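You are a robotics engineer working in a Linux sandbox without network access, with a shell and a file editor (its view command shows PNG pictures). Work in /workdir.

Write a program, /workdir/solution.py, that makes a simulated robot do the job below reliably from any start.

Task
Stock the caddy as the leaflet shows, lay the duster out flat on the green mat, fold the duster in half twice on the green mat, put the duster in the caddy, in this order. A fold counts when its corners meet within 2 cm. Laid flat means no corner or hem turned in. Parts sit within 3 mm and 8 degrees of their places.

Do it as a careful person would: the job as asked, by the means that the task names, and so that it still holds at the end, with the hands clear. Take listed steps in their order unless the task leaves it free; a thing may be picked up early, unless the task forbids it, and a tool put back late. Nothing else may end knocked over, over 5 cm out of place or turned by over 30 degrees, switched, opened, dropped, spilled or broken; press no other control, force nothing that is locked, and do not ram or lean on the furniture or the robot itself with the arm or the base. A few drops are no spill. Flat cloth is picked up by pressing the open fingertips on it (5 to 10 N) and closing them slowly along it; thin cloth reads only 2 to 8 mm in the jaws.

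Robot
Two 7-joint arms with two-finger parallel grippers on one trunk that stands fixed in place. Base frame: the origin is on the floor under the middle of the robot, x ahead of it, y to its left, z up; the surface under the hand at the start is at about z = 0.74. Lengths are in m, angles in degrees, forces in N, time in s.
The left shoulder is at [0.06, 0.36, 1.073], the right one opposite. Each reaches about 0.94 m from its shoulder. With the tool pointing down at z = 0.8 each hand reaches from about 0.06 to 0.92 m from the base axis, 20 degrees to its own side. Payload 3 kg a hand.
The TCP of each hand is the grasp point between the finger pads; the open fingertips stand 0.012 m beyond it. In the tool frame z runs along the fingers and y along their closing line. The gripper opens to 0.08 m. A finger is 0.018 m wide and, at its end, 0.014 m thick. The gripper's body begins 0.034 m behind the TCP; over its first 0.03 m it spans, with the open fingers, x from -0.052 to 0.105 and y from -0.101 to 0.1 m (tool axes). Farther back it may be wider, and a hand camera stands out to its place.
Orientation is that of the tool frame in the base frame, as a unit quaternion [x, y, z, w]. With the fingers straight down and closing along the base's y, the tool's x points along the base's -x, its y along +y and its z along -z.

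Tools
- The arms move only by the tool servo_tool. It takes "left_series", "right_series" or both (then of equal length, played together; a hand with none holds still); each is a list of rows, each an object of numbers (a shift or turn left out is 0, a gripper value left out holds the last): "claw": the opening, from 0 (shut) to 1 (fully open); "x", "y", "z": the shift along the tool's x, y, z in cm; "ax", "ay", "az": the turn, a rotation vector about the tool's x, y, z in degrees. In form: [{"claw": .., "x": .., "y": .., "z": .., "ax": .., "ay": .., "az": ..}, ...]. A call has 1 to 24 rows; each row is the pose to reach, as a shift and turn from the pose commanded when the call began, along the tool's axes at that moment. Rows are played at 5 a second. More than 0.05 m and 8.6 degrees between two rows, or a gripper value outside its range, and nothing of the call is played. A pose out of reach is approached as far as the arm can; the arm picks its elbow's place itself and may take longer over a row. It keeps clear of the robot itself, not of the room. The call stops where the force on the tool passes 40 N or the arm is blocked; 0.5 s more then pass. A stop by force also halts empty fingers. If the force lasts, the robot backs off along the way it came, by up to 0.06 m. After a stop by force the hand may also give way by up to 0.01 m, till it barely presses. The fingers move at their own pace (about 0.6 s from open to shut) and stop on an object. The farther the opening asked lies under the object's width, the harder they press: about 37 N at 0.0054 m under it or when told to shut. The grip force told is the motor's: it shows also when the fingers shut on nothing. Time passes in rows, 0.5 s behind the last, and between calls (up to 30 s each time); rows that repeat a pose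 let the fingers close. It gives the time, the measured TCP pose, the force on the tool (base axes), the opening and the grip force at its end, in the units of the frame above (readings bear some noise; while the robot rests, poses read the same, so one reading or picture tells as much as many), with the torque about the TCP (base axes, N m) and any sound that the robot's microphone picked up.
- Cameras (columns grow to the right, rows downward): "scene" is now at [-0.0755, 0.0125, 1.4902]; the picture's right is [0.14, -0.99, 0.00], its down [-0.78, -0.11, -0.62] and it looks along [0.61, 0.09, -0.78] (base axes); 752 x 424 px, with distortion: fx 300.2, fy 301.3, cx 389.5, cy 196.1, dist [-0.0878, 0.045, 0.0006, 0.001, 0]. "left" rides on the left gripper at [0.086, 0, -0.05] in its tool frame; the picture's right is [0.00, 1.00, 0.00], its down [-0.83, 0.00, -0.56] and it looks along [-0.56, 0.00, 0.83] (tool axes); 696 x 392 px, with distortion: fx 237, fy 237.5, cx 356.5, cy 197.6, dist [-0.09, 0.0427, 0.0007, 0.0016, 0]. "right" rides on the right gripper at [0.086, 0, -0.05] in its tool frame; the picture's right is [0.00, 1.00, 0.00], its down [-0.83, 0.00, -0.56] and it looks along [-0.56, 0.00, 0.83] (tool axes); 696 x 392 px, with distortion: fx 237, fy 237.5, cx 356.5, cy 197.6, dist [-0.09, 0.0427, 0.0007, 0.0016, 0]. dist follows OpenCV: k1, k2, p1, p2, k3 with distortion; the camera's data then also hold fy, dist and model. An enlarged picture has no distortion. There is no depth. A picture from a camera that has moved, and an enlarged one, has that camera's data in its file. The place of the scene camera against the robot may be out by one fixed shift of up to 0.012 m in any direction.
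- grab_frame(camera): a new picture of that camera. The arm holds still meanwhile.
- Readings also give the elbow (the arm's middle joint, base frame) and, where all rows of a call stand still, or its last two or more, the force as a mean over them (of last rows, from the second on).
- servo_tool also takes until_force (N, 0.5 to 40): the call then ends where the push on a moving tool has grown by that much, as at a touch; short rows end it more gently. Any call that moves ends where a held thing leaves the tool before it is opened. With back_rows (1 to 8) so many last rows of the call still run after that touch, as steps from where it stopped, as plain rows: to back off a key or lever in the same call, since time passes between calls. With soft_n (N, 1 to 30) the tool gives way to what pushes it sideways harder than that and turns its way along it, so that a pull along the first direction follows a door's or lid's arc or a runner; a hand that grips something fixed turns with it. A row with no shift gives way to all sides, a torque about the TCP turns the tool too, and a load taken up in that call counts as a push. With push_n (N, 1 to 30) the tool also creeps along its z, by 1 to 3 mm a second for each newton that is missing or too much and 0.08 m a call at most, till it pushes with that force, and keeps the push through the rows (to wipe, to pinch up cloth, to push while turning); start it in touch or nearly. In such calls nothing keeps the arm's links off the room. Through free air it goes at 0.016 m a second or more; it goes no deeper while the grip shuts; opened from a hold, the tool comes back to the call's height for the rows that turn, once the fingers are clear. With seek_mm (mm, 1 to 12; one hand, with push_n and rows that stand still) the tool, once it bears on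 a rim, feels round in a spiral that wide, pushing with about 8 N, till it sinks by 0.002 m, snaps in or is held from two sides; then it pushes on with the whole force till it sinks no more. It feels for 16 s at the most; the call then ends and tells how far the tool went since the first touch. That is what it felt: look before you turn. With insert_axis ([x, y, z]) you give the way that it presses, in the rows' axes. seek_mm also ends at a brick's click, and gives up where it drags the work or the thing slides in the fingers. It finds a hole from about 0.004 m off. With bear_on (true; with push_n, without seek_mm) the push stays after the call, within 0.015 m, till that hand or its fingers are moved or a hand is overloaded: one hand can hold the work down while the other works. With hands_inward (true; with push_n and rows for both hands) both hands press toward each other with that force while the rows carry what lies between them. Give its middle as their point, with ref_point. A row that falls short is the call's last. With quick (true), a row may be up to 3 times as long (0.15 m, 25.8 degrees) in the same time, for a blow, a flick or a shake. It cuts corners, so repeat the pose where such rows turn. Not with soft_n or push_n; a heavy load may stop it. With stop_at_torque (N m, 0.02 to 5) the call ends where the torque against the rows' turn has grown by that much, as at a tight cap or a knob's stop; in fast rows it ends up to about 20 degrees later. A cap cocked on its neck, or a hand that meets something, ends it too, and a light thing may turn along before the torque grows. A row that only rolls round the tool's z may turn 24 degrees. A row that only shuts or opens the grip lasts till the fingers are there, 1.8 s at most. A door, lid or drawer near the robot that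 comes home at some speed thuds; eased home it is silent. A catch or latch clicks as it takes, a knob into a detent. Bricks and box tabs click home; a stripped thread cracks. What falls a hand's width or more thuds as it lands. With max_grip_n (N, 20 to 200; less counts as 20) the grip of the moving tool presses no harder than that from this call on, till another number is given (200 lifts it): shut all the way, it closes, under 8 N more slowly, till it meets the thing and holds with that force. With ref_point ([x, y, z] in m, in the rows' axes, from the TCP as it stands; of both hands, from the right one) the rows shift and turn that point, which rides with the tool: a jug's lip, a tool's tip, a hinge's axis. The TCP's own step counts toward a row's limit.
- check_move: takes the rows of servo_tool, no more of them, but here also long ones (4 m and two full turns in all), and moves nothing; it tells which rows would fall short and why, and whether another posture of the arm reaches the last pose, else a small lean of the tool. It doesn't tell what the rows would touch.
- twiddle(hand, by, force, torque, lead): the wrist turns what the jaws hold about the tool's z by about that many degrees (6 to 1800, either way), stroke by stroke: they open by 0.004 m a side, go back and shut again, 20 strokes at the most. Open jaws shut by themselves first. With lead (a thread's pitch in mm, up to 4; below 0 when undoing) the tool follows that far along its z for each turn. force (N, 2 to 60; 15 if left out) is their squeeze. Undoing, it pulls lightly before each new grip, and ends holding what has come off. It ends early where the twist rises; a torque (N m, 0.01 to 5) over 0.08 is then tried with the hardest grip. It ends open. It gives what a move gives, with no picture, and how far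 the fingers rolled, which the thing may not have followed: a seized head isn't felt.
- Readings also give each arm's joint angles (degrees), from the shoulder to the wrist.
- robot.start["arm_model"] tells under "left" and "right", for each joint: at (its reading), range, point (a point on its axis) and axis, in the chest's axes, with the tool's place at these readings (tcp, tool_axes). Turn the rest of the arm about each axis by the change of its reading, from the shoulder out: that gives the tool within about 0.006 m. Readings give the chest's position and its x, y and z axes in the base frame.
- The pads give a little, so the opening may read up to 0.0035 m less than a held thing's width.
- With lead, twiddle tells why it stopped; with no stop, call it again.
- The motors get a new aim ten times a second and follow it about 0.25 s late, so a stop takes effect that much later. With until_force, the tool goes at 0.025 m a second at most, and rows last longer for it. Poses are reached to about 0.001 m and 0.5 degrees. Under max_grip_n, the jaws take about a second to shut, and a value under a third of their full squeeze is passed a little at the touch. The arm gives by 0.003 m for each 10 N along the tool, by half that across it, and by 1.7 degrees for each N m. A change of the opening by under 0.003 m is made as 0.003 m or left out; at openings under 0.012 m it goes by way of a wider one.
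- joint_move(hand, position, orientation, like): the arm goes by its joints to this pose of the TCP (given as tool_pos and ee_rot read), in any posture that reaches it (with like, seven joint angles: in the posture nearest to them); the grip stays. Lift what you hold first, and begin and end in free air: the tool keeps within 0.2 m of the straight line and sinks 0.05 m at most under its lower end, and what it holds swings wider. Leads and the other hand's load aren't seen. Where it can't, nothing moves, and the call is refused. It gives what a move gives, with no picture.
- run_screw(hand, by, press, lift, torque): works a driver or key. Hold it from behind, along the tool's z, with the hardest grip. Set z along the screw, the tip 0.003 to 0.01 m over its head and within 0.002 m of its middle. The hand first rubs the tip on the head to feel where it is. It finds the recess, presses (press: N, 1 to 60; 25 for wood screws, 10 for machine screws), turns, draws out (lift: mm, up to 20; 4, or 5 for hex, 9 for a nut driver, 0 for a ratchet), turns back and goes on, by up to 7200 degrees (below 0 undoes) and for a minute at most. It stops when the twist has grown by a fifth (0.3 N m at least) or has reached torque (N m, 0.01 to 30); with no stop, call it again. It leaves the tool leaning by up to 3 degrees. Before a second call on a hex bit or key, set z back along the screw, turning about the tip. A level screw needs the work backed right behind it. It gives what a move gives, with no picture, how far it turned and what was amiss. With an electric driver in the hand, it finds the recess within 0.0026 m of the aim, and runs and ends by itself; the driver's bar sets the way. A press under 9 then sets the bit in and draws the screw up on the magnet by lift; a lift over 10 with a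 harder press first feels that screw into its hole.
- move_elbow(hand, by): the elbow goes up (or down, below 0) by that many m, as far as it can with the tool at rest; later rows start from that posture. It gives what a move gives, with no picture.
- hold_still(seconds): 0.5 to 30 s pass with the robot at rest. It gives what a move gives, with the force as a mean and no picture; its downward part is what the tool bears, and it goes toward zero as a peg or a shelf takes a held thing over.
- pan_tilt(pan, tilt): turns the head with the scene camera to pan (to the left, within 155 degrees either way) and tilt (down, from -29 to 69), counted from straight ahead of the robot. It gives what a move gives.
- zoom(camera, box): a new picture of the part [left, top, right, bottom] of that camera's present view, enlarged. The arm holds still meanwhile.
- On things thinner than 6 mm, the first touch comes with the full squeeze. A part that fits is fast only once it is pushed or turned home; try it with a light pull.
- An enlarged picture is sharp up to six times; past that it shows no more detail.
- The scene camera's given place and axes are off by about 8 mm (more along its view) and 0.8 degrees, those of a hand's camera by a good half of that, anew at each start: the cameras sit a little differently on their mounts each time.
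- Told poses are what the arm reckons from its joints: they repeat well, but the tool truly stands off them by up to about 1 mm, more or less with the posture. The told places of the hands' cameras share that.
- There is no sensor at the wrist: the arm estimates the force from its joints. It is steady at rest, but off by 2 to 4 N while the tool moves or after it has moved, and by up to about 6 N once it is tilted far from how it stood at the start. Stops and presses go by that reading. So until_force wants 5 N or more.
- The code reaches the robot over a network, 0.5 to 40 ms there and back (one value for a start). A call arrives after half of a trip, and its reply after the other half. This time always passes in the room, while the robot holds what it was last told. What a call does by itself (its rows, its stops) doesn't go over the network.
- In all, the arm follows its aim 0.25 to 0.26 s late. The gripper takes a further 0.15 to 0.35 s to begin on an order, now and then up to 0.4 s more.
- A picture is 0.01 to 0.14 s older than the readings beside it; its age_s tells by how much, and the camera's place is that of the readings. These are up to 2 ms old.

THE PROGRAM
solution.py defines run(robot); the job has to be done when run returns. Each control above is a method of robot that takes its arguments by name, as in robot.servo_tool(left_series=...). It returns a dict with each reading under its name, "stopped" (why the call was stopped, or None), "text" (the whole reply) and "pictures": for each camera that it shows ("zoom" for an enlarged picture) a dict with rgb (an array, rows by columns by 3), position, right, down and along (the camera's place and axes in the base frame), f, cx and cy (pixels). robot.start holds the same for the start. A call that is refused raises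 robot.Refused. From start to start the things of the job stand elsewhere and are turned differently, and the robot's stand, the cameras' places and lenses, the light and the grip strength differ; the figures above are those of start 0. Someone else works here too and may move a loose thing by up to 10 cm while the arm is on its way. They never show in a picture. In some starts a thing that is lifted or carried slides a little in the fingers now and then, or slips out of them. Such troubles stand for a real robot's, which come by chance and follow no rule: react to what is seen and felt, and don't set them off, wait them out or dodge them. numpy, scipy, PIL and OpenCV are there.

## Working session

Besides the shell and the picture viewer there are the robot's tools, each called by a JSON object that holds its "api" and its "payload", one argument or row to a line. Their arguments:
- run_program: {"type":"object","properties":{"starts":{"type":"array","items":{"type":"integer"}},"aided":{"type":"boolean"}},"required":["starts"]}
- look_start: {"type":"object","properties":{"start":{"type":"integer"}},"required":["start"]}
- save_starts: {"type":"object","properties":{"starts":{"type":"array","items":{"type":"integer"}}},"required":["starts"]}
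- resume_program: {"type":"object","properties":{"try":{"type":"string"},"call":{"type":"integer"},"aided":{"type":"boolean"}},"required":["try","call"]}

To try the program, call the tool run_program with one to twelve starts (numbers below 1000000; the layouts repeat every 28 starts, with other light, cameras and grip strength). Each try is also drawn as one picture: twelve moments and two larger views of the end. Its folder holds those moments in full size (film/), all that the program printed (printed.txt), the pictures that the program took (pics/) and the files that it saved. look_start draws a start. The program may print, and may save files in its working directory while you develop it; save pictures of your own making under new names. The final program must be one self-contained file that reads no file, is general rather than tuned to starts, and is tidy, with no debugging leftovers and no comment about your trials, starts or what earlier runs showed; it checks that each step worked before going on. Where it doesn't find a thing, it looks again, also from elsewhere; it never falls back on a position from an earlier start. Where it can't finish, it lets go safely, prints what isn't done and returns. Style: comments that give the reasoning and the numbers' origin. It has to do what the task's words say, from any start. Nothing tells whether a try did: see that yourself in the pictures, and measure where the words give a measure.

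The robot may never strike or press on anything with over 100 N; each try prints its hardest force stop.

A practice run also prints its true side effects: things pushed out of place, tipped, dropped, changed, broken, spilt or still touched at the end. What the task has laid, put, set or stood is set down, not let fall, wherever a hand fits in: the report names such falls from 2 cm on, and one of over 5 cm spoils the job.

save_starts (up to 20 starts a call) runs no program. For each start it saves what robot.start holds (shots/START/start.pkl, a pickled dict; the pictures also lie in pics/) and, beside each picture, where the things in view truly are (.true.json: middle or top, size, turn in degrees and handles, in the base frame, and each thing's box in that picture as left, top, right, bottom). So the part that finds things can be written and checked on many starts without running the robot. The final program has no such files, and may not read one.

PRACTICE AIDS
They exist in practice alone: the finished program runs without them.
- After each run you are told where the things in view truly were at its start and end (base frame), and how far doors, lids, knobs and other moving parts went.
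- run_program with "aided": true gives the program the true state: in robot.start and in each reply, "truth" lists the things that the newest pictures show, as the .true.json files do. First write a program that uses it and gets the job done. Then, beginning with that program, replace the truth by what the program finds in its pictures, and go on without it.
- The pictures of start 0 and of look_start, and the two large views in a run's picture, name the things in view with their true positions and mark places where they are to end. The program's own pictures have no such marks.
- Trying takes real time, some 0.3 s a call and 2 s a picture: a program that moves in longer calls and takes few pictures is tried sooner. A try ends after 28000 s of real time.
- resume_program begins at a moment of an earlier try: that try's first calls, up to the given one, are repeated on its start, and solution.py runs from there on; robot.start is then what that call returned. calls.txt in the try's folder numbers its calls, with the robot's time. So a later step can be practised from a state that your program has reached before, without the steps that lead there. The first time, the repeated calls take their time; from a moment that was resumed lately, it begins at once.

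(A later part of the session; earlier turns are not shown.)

View /workdir/view/m.png

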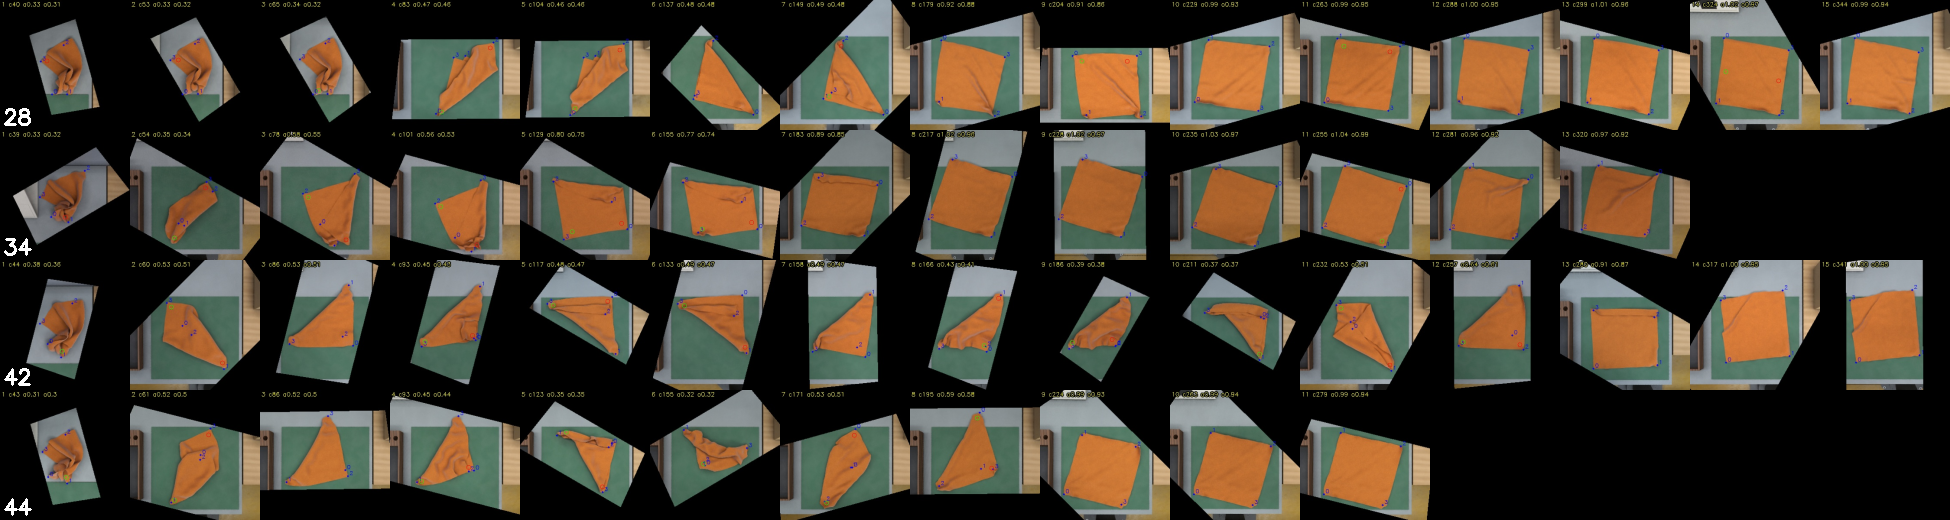

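```bash
cd /workdir; wc -l src/*.py; cat src/00_head.py src/10_geometry.py src/30_arm.py
```

```text
    71 src/00_head.py
    67 src/10_geometry.py
    94 src/20_camera.py
   348 src/30_arm.py
   111 src/40_table.py
   144 src/45_caddy.py
   245 src/50_parts.py
   365 src/55_stock.py
   128 src/60_outline.py
   637 src/65_duster.py
    21 src/90_run.py
  2231 total
"""Stock the guitar care caddy, then lay out, fold and stow the duster.

Everything is worked out in the table's frame: its origin lies on the table top under the middle
of the green mat, x points away from the robot, y towards the caddy and z up. Lengths are in m and
angles in degrees, except that joint angles are in radians.
"""
import itertools
import math
from collections import namedtuple

import cv2
import numpy as np
from scipy import ndimage
from scipy.optimize import least_squares
from scipy.spatial.transform import Rotation, Slerp

HANDS = ("left", "right")
UP = np.array([0.0, 0.0, 1.0])

# From the robot's description.
TABLE_HEIGHT = 0.74
FULL_OPENING = 0.08
TIP = 0.012                                   # the fingertips stand this far beyond the TCP
CAMERA = np.array([0.086, 0.0, -0.05])        # a hand's camera in the tool frame
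ROW_SHIFT, ROW_TURN, ROWS = 0.045, 7.8, 24    # a little under the limits of servo_tool

# Sizes of the things of the job, measured in close pictures and by touch.
MAT_HALF = np.array([0.16, 0.17])
MAT_TOP = 0.002
TABLE = np.array([[-0.18, -0.185], [0.47, 0.515]])   # its near right corner and its far left one
RIM = 0.03                                    # height of the caddy
FELT = 0.006                                  # height of the caddy's floor
CADDY_HALF = np.array([0.128, 0.105])
SIDE = 0.25                                   # the duster is a square


class Unfinished(Exception):
    """A step of the job can't be done."""


# Colours relative to the grey of the table under the same light.
WHITE, BLACK, GRAPHITE = (1.2, 1.15, 1.1), (0.27, 0.26, 0.26), (0.42, 0.42, 0.43)
YELLOW, BRASS, RED, BLUE = (1.1, 0.85, 0.28), (0.8, 0.63, 0.3), (0.8, 0.3, 0.27), (0.33, 0.5, 0.8)
BLACK_TOP, WHITE_TOP = (BLACK, (0.48, 0.48, 0.48)), (WHITE, (1.6, 1.55, 1.5))
RED_TOP, BLUE_TOP = (RED, (1.3, 0.68, 0.64)), (BLUE, (0.6, 0.85, 1.25))
BORE = (0.19, 0.11, 0.03), (0.2, 0.17, 0.11), (0.6, 0.6, 0.6)

# The parts in the leaflet's order, which fills the row of holes from left to right. `hole` is the
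# place along that row, `grip` the TCP's height over the part's foot, `top` the colours of its upper
# end, and `sections` its body and cap as (from height, to height, half width, colour). Two parts have
# no cap to tell their top by, but a dark `mark` at that height.
Part = namedtuple("Part", "name hole grip square top sections mark", defaults=(None,))
PARTS = [
    Part("guitar polish bottle", 0.0820, 0.063, False, BLACK_TOP, [(0, 0.063, 0.016, WHITE), (0.0713, 0.090, 0.0098, BLACK)]),
    Part("fret oil bottle", 0.0408, 0.052, False, BLACK_TOP, [(0, 0.052, 0.013, YELLOW), (0.0584, 0.074, 0.008, BLACK)]),
    Part("string wax stick", 0.0064, 0.058, False, RED_TOP, [(0, 0.068, 0.009, RED)], 0.047),
    Part("soundhole humidifier", -0.0253, 0.060, True, BLUE_TOP, [(0, 0.074, 0.0105, BLUE)], 0.058),
    Part("brass slide", -0.0600, 0.052, False, BORE, [(0, 0.060, 0.012, BRASS)]),
    Part("graphite tube", -0.0917, 0.056, False, WHITE_TOP, [(0, 0.038, 0.0075, GRAPHITE), (0.0426, 0.054, 0.0047, WHITE)]),
]
HOLE_ROW = 0.100                              # from the caddy's middle towards its far end
PLAY = 0.001                                  # a hole is this much wider than its part, each side


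def girth(part):
    """Half the part's width."""
    return part.sections[0][2]


def stature(part):
    return part.sections[-1][1]

# ---------------------------------------------------------------------------------- geometry

def unit(v):
    return np.asarray(v, float) / np.linalg.norm(v)


def length(v):
    return float(np.linalg.norm(v))


def at(xy, z):
    return np.array([xy[0], xy[1], z], float)


def way(degrees):
    return np.array([math.cos(math.radians(degrees)), math.sin(math.radians(degrees))])


def heading(v):
    return math.degrees(math.atan2(v[1], v[0]))


def leftward(v):
    return np.array([-v[1], v[0]])


def wrap(degrees, period=360):
    return (degrees + period / 2) % period - period / 2


def spin(degrees, axis=UP):
    return Rotation.from_rotvec(np.radians(degrees) * unit(axis)).as_matrix()


def angle_between(a, b):
    return math.degrees(Rotation.from_matrix(a.T @ b).magnitude())


def downward(side, lean=0.0):
    """Tool axes with the fingers down and the camera towards the heading `side`.

    `lean` tips the fingers towards the camera's side. It turns about the closing line, so both
    fingers stay level and can still grip an upright thing or press on the mat together."""
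    return spin(side) @ spin(-lean, [0, 1, 0]) @ np.diag([1.0, -1.0, -1.0])


class Solid:
    """A box, or a cylinder along its third axis, that the arms keep clear of."""

    def __init__(self, centre, half, axes=np.eye(3), rod=False):
        self.centre, self.half, self.axes, self.rod = np.array(centre), np.array(half), axes, rod

    def distance(self, points):
        local = np.abs((points - self.centre) @ self.axes)
        if self.rod:
            local[..., 0] = local[..., 1] = np.hypot(local[..., 0], local[..., 1])
        out = local - self.half
        if self.rod:
            out = out[..., 1:]
        return np.linalg.norm(np.maximum(out, 0), axis=-1) + np.minimum(out.max(-1), 0)


def block(x, y, top):
    """The box that stands on the table between these x and these y."""
    return Solid([np.mean(x), np.mean(y), top / 2], [np.ptp(x) / 2, np.ptp(y) / 2, top / 2])


# -------------------------------------------------------------------------------------- arms

def hand_points(opening):
    """Points on the outside of the gripper in the tool frame, close enough to meet a thin tube.

    The body is 0.064 thick; only its plug and the camera stand out to the told limits."""
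    body = itertools.product(np.linspace(-0.032, 0.032, 6), np.linspace(-0.101, 0.101, 17), [-0.034])
    shoulders = itertools.product([-0.032, 0.032], np.linspace(-0.101, 0.101, 5), [-0.1])
    plug = itertools.product([-0.052], [-0.03, 0.0, 0.03], [-0.045, -0.1])
    camera = itertools.product([0.05, 0.065, 0.08, 0.093, 0.105], [-0.024, -0.008, 0.008, 0.024], [-0.034])
    profile = [(0, TIP), (0.007, TIP), (0.014, TIP), (0.014, -0.004), (0.021, -0.015), (0.028, -0.025)]
    fingers = [(x, s * (opening / 2 + y), z) for x in (-0.009, 0, 0.009) for s in (-1, 1) for y, z in profile]
    return np.array([*body, *shoulders, *plug, *camera, (0.112, 0, -0.07), *fingers])


class Arm:
    """Kinematics of one arm from robot.start["arm_model"], for many postures at once."""

    # Balls that fill the hand and the wrist: x, y, z in the tool frame, and the radius.
    HAND_BALLS = np.array([[0, 0, -0.012, 0.026], [0.086, 0, -0.055, 0.028], [-0.035, 0, -0.075, 0.02]]
                          + [[0, y, -0.066, 0.036] for y in (-0.07, -0.035, 0, 0.035, 0.07)]
                          + [[0, 0, -0.13, 0.05], [0, 0, -0.185, 0.055], [0, 0, -0.24, 0.055]])
    RADII = np.r_[HAND_BALLS[:, 3], 0.075, 0.07, 0.065, 0.065, 0.08, 0.07, 0.07, 0.08]
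    # The robot gives the wrist and the forearm's end this much more room, and may stall an arm for it.
    BERTHS = np.r_[[0] * len(HAND_BALLS), 0.042, 0.025, [0] * 6]

    def __init__(self, model, origin, axes):
        self.zero = np.radians(model["at"])
        self.low, self.high = np.radians(model["range"]).T
        self.points = np.array(model["point"]) @ axes.T + origin
        self.axes = np.array([unit(axes @ a) for a in model["axis"]])
        self.tcp = axes @ model["tcp"] + origin
        self.tool = Rotation.from_matrix(axes @ np.transpose(model["tool_axes"])).as_matrix()
        self.shoulder = self.points[0]

    def forward(self, q):
        """TCP, tool axes, and the point and axis of each joint."""
        turn, shift = np.tile(np.eye(3), (len(q), 1, 1)), np.zeros((len(q), 3))
        points, axes = np.zeros((2, len(q), 7, 3))
        for i in range(7):
            points[:, i], axes[:, i] = turn @ self.points[i] + shift, turn @ self.axes[i]
            cross, by = np.cross(np.eye(3), self.axes[i]), (q[:, i] - self.zero[i])[:, None, None]
            turn = turn @ (np.eye(3) + np.sin(by) * cross + (1 - np.cos(by)) * (cross @ cross))
            shift = points[:, i] - turn @ self.points[i]
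        return turn @ self.tcp + shift, turn @ self.tool, points, axes

    def guess(self, p, R):
        """The elbow-up posture, swung towards p and rolled towards R."""
        q = np.tile(np.radians([0.0, 15, 0, 125, 0, 40, 0]), (len(p), 1))
        tcp, tool, _, axes = (a[0] for a in self.forward(q[:1]))
        out = p - self.shoulder
        swing = wrap(np.degrees(np.arctan2(out[:, 1], out[:, 0])) - heading(tcp - self.shoulder))
        roll = np.degrees(np.arctan2(R[:, 1, 1], R[:, 0, 1])) - heading(tool[:, 1]) - swing
        middle = np.degrees(self.low[6] + self.high[6]) / 2
        q[:, 0] = np.radians(swing * np.sign(axes[0, 2]))
        q[:, 6] = np.radians(middle + wrap(roll * np.sign(axes[6, 2]) - middle))
        return q

    def solve(self, p, R, q, steps=12):
        """Postures near q that bring the tool to p and R, and by how much they miss.

        Damped least squares; the spare freedom keeps the elbow upright, as the robot does."""
        for _ in range(steps):
            q = np.clip(q, self.low, self.high)
            tcp, tool, points, axes = self.forward(q)
            miss = np.c_[p - tcp, 0.3 * Rotation.from_matrix(R @ tool.transpose(0, 2, 1)).as_rotvec()]
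            J = np.concatenate([np.cross(axes, tcp[:, None] - points), 0.3 * axes], 2).transpose(0, 2, 1)
            wish = -0.3 * q * [0, 0, 1, 0, 0, 0, 0]
            step = np.linalg.solve(J @ J.transpose(0, 2, 1) + 3e-4 * np.eye(6), miss[..., None] - J @ wish[..., None])
            step = (J.transpose(0, 2, 1) @ step)[..., 0] + wish
            q = q + step / np.maximum(1, np.abs(step).max(1) / 0.4)[:, None]
        return np.clip(q, self.low, self.high), np.linalg.norm(miss, axis=1)

    def strain(self, q):
        """0 in the free range; 1 for each joint at its limit or for an elbow all but straight."""
        low = np.where(np.arange(7) == 3, np.radians(30), self.low)
        room = np.degrees(np.minimum(q - low, self.high - q)) / [15, 15, 15, 9, 15, 15, 20]
        return (np.maximum(0, 1 - room) ** 2).sum(-1)

    def balls(self, q):
        """Centres of the balls that fill the arm, from the fingers up to the shoulder."""
        tcp, tool, points, _ = self.forward(q)
        shoulder, upper, elbow, wrist = points[:, 0], points[:, 2], points[:, 3], points[:, 5]
        links = [wrist + (elbow - wrist) * f for f in (0, 0.25, 0.5, 0.75, 1)]
        links += [shoulder + (upper - shoulder) * f for f in (0.8, 0.4, 0)]
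        return np.concatenate([tcp[:, None] + self.HAND_BALLS[:, :3] @ tool.transpose(0, 2, 1), np.stack(links, 1)], 1)


def arms_apart(balls, others):
    """The gap between two arms for each pair of postures, and what the berths leave of it."""
    gaps = np.linalg.norm(balls[:, :, None] - others[:, None], axis=-1) - Arm.RADII[:, None] - Arm.RADII
    return gaps.min((1, 2)), (gaps - np.maximum(Arm.BERTHS[:, None], Arm.BERTHS)).min((1, 2))


def other(hand):
    return HANDS[hand == "left"]


class Rig:
    """The robot as seen from the table: readings, pictures, planning and moves."""

    def __init__(self, robot):
        self.robot, self.last = robot, robot.start
        self.mounts = {hand: np.zeros(6) for hand in HANDS}   # each camera's shift and turn off its told place
        self.greys = {camera: np.full(3, 140.0) for camera in HANDS + ("scene",)}
        self.loads = {hand: np.zeros((0, 3)) for hand in HANDS}   # points of what a hand holds, in its frame
        self.solids = {}
        self.set_frame(np.array([0, 0, TABLE_HEIGHT]), np.eye(3))

    def set_frame(self, origin, axes):
        self.origin, self.axes = origin, axes
        start = self.robot.start
        chest = axes.T @ (start["chest position"] - origin), axes.T @ np.transpose(start["chest axes"])
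        self.arms = {hand: Arm(start["arm_model"][hand], *chest) for hand in HANDS}

    def shift_frame(self, shift, turn):
        self.set_frame(self.origin + self.axes @ shift, self.axes @ spin(turn))

    def call(self, name, **arguments):
        try:
            reply = getattr(self.robot, name)(**arguments)
        except self.robot.Refused as refusal:
            return {"stopped": "refused: %s" % refusal}
        if "left_tool_pos" in reply:
            self.last = reply
        return reply

    # Readings and pictures.

    def pose(self, hand):
        return (self.axes.T @ (self.last[hand + "_tool_pos"] - self.origin),
                self.axes.T @ Rotation.from_quat(self.last[hand + "_ee_rot"]).as_matrix())

    def joints(self, hand):
        return np.radians(self.last[hand + "_joint angles"])[None]

    def opening(self, hand):
        return self.last[hand + "_width"]

    def force(self, hand):
        return self.axes.T @ self.last[hand + "_ft_force"]

    def view(self, camera, picture):
        position = self.axes.T @ (picture["position"] - self.origin)
        axes = self.axes.T @ np.stack([picture[k] for k in ("right", "down", "along")], 1)
        if camera in HANDS:
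            mount = self.mounts[camera]
            position, axes = position + axes @ mount[:3], axes @ Rotation.from_rotvec(mount[3:]).as_matrix()
        return View(camera, picture, position, axes, self.greys[camera], self.opening(camera) if camera in HANDS else 0)

    def look(self, camera):
        return self.view(camera, self.call("grab_frame", camera=camera)["pictures"][camera])

    def zoom(self, view, points):
        """An enlargement of the part of `view` that holds these points."""
        uv = view.pixels(np.reshape(points, (-1, 3)))[0]
        size = np.array(view.rgb.shape[1::-1])
        low = np.clip(uv.min(0), 0, size - 20)
        box = np.r_[low, np.clip(uv.max(0), low + 20, size)]
        return self.view(view.camera, self.call("zoom", camera=view.camera, box=box.tolist())["pictures"]["zoom"])

    # Planning.

    def clearance(self, hand, q, opening, ignore=()):
        """For each posture, the smallest gap between this arm and the things in the room."""
        arm = self.arms[hand]
        tcp, tool = arm.forward(q)[:2]
        points = tcp[:, None] + np.r_[hand_points(opening), self.loads[hand]] @ tool.transpose(0, 2, 1)
        balls = arm.balls(q)[:, 8:-3]
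        gap = np.full(len(q), 0.1)
        for name, solid in self.solids.items():
            if name not in ignore:
                gap = np.minimum(gap, (solid.distance(balls) - arm.RADII[8:-3]).min(1))
                near = solid.distance(tcp) < 0.2
                gap[near] = np.minimum(gap[near], solid.distance(points[near]).min(1))
        return gap

    def weigh(self, hand, paths, opening=FULL_OPENING, ignore=(), start=None):
        """Cost and postures of each path (a list of poses); a cost over 10 rules a path out.

        The cost rises to 5.5 as joints near their limits, and to 10 as a gap shrinks from 25 mm to nil."""
        arm = self.arms[hand]
        P, R = (np.array([[pose[i] for pose in path] for path in paths]) for i in (0, 1))
        q = arm.guess(P[:, 0], R[:, 0]) if start is None else np.repeat(start, len(P), 0)
        postures, cost = [], np.zeros(len(P))
        for k in range(P.shape[1]):
            q, miss = arm.solve(P[:, k], R[:, k], q, 12 if k else 25)
            tight = np.maximum(0, 1 - self.clearance(hand, q, opening, ignore) / 0.025)
            cost = np.maximum(cost, 5.5 * np.tanh(1.3 * arm.strain(q)) + 3000 * np.maximum(0, miss - 0.001) + 10 * tight ** 2)
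            postures.append(q)
        return cost, np.stack(postures, 1)

    def effort(self, hand, q):
        """A small cost for how far the joints have to go to these postures."""
        return 0.2 * np.abs(q - self.joints(hand)).max(-1)

    # Moves.

    def play(self, tracks, **options):
        """Send rows of (position, axes, opening or None) for one hand or both; None unless stopped."""
        for first in range(0, max(map(len, tracks.values())), ROWS):
            series = {}
            for hand, track in tracks.items():
                p0, R0 = self.pose(hand)
                if length(track[first][0] - p0) > 0.049 or angle_between(track[first][1], R0) > 8.4:
                    return "the %s arm has fallen short" % hand
                series[hand + "_series"] = rows = []
                for p, R, opening in track[first:first + ROWS]:
                    step = np.r_[100 * R0.T @ (p - p0), Rotation.from_matrix(R0.T @ R).as_rotvec(degrees=True)]
                    rows.append(dict(zip(("x", "y", "z", "ax", "ay", "az"), step.tolist())))
                    if opening is not None:
                        rows[-1]["claw"] = float(np.clip(opening / FULL_OPENING, 0, 1))
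            stopped = self.call("servo_tool", **series, **options)["stopped"]
            if stopped:
                return stopped
        return None

    def glide(self, paths, speed=0.2, opening=None, ease=2, rest=0, **options):
        """Go through the poses of each hand's path in step, gathering speed over `ease` rows."""
        paths = {hand: [self.pose(hand)] + list(path) for hand, path in paths.items()}
        spans = np.max([[max(length(b[0] - a[0]) / min(speed / 5, ROW_SHIFT), angle_between(a[1], b[1]) / ROW_TURN, 1e-3)
                         for a, b in zip(path, path[1:])] for path in paths.values()], 0)
        marks = np.r_[0, np.cumsum(spans)]
        count = math.ceil(marks[-1]) + 2 * (ease - 1)
        pace = np.minimum(ease, np.minimum(np.arange(1, count + 1), np.arange(count, 0, -1)))
        times = np.minimum(np.cumsum(pace) / pace.sum(), 1) * marks[-1]
        times = np.r_[times, [marks[-1]] * rest]
        tracks = {}
        for hand, path in paths.items():
            positions = np.stack([np.interp(times, marks, [p[i] for p, _ in path]) for i in range(3)], 1)
            axes = Slerp(marks, Rotation.from_matrix([R for _, R in path]))(times).as_matrix()
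            tracks[hand] = [(p, R, opening) for p, R in zip(positions, axes)]
        return self.play(tracks, **options)

    def route(self, hand, goal, posture, opening):
        """Poses that lead to the goal over everything in the way, and their smallest gap.

        The hand rises, crosses as the joints would (which keeps the wrist's roll in range and the
        hand off its own shoulder) and comes down. The lowest crossing with room to spare is taken;
        if there is none, as along the wall, the hand is drawn in towards its shoulder on the way.
        With a load, which may slip, it keeps low rather than straight, and makes do with less room."""
        arm, (p, R), least, best = self.arms[hand], self.pose(hand), np.inf, None
        others = self.arms[other(hand)].balls(self.joints(other(hand)))
        ways, room = itertools.product((0, 0.08, 0.16), (0, 0.03, 0.06, 0.1, 0.14, 0.19, 0.24, 0.3, 0.36)), 0.025
        if len(self.loads[hand]):
            ways, room = ((pull, height) for height in np.arange(0.1, 0.27, 0.02) for pull in (0, 0.03, 0.07, 0.12)), 0.008
        for pull, height in ways:
            ends = np.array([at(p, max(p[2], height)), at(goal[0], max(goal[0][2], height))])
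            q = arm.solve(ends, np.array([R, goal[1]]), np.r_[self.joints(hand), posture[None]])[0]
            share = np.linspace(0, 1, 13)[:, None]
            q = q[0] + (q[1] - q[0]) * share
            tcp, tool = arm.forward(q)[:2]
            tcp += pull * np.minimum(1, 4 * np.minimum(share, 1 - share)) * unit(arm.shoulder - ends.mean(0))
            tcp[:, 2] = ends[0, 2] + (ends[1, 2] - ends[0, 2]) * share[:, 0]
            q, miss = arm.solve(tcp, tool, q, 6)
            gaps = np.minimum(self.clearance(hand, q, opening), arms_apart(arm.balls(q), others)[1])
            gaps -= 3 * miss
            want = length(np.maximum(0, room - gaps))
            if want < least - 0.002:
                least, best = want, (list(zip(tcp, tool)) + [goal], gaps.min())
            if not want:
                break
        return best

    def travel(self, hand, goal, posture=None, opening=None, speed=0.22, alone=True):
        """Bring the tool to the goal through free air. The other arm makes way: at once if this one
        is to work alone, and else if it has to."""
        if posture is None:
            posture = self.weigh(hand, [[goal]])[1][0, 0]
        for attempt in range(3):
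            span = max(self.opening(hand), opening or 0)
            path, gap = self.route(hand, goal, posture, span)
            if (alone or gap < 0.015 or attempt) and not self.parked(other(hand)) and not len(self.loads[other(hand)]):
                self.park(other(hand))
                path = self.route(hand, goal, posture, span)[0]
            if "left the tool" in (self.glide({hand: path}, speed, opening) or ""):
                return False
            if self.reached(hand, goal):
                return True
        return False

    def reached(self, hand, goal, within=0.005):
        p, R = self.pose(hand)
        return length(p - goal[0]) < within and angle_between(R, goal[1]) < 3

    def parking(self, hand):
        """A pose out to the arm's own side, higher than the leaflets, the tallest things about, and
        far enough out for the upper arm to lean forward: upright, the shoulder's joints may swap roles."""
        swing = heading(self.axes[0]) + (60 if hand == "left" else -60)
        return at(self.arms[hand].shoulder[:2] + 0.62 * way(swing), 0.32), downward(swing + 180)

    def parked(self, hand):
        return length(self.pose(hand)[0] - self.parking(hand)[0]) < 0.03

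    def park(self, hand):
        goal = self.parking(hand)
        for attempt in range(3):
            if self.parked(hand):
                break
            if attempt:
                # The robot stalls an arm that is too near the other one, till the hands part.
                (p, R), (q, S) = self.pose(hand), self.pose(other(hand))
                away = at(0.04 * unit((p - q)[:2]), 0.02)
                self.glide({hand: [(p + away, R)], other(hand): [(q + away * [-1, -1, 1], S)]}, 0.1)
            posture = self.weigh(hand, [[goal]])[1][0, 0]
            self.glide({hand: self.route(hand, goal, posture, self.opening(hand))[0]}, 0.22)
            self.straighten(hand, 0.6)

    def straighten(self, hand, within):
        """Set the elbow upright again, as the plans have it, if it has wandered and there is room."""
        q = self.joints(hand)
        upright = self.weigh(hand, [[self.pose(hand)]])[1][0]
        between = q + (upright - q) * np.linspace(0, 1, 9)[:, None]
        if np.abs(upright - q).max() > within and self.clearance(hand, between, self.opening(hand)).min() > 0.04:
            self.call("joint_move", hand=hand, position=self.last[hand + "_tool_pos"], orientation=self.last[hand + "_ee_rot"],
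                      like=np.degrees(upright[0]).tolist())

    def set_opening(self, hands, opening, rows=4):
        """The fingers begin up to 0.75 s late, so the pose is repeated till they are there."""
        rows = [{"claw": float(opening / FULL_OPENING)}] * rows
        return self.call("servo_tool", **{hand + "_series": rows for hand in hands})["stopped"]


def vantage(target, distance, side, lean):
    """The tool's pose from which its camera has the target in the middle of its free field.

    That field runs from the picture's top (-6 degrees off the tool's z) to the fingers (50)."""
    R = downward(side, lean)
    sight = R @ [-math.sin(math.radians(22)), 0, math.cos(math.radians(22))]
    return np.asarray(target) - distance * sight - R @ CAMERA, R


def look_from(rig, hands, target, distance, sides=range(0, 360, 15), leans=(22, 10, 0), opening=None):
    """Look at the target from the first of the leans that comes easily to one of these hands."""
    options = []
    for hand in hands:
        poses = [vantage(target, distance, side, lean) for lean in leans for side in sides]
        cost, q = rig.weigh(hand, [[pose] for pose in poses])
        cost += rig.effort(hand, q[:, 0]) + 0.8 * np.repeat(np.arange(len(leans)), len(sides))
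        i = np.argmin(cost)
        options.append((cost[i], hand, poses[i], q[i, 0]))
    _, hand, pose, posture = min(options, key=lambda option: option[0])
    rig.park(other(hand))
    rig.travel(hand, pose, posture, opening=opening)
    rig.straighten(hand, 0.6)
    return rig.look(hand)
```

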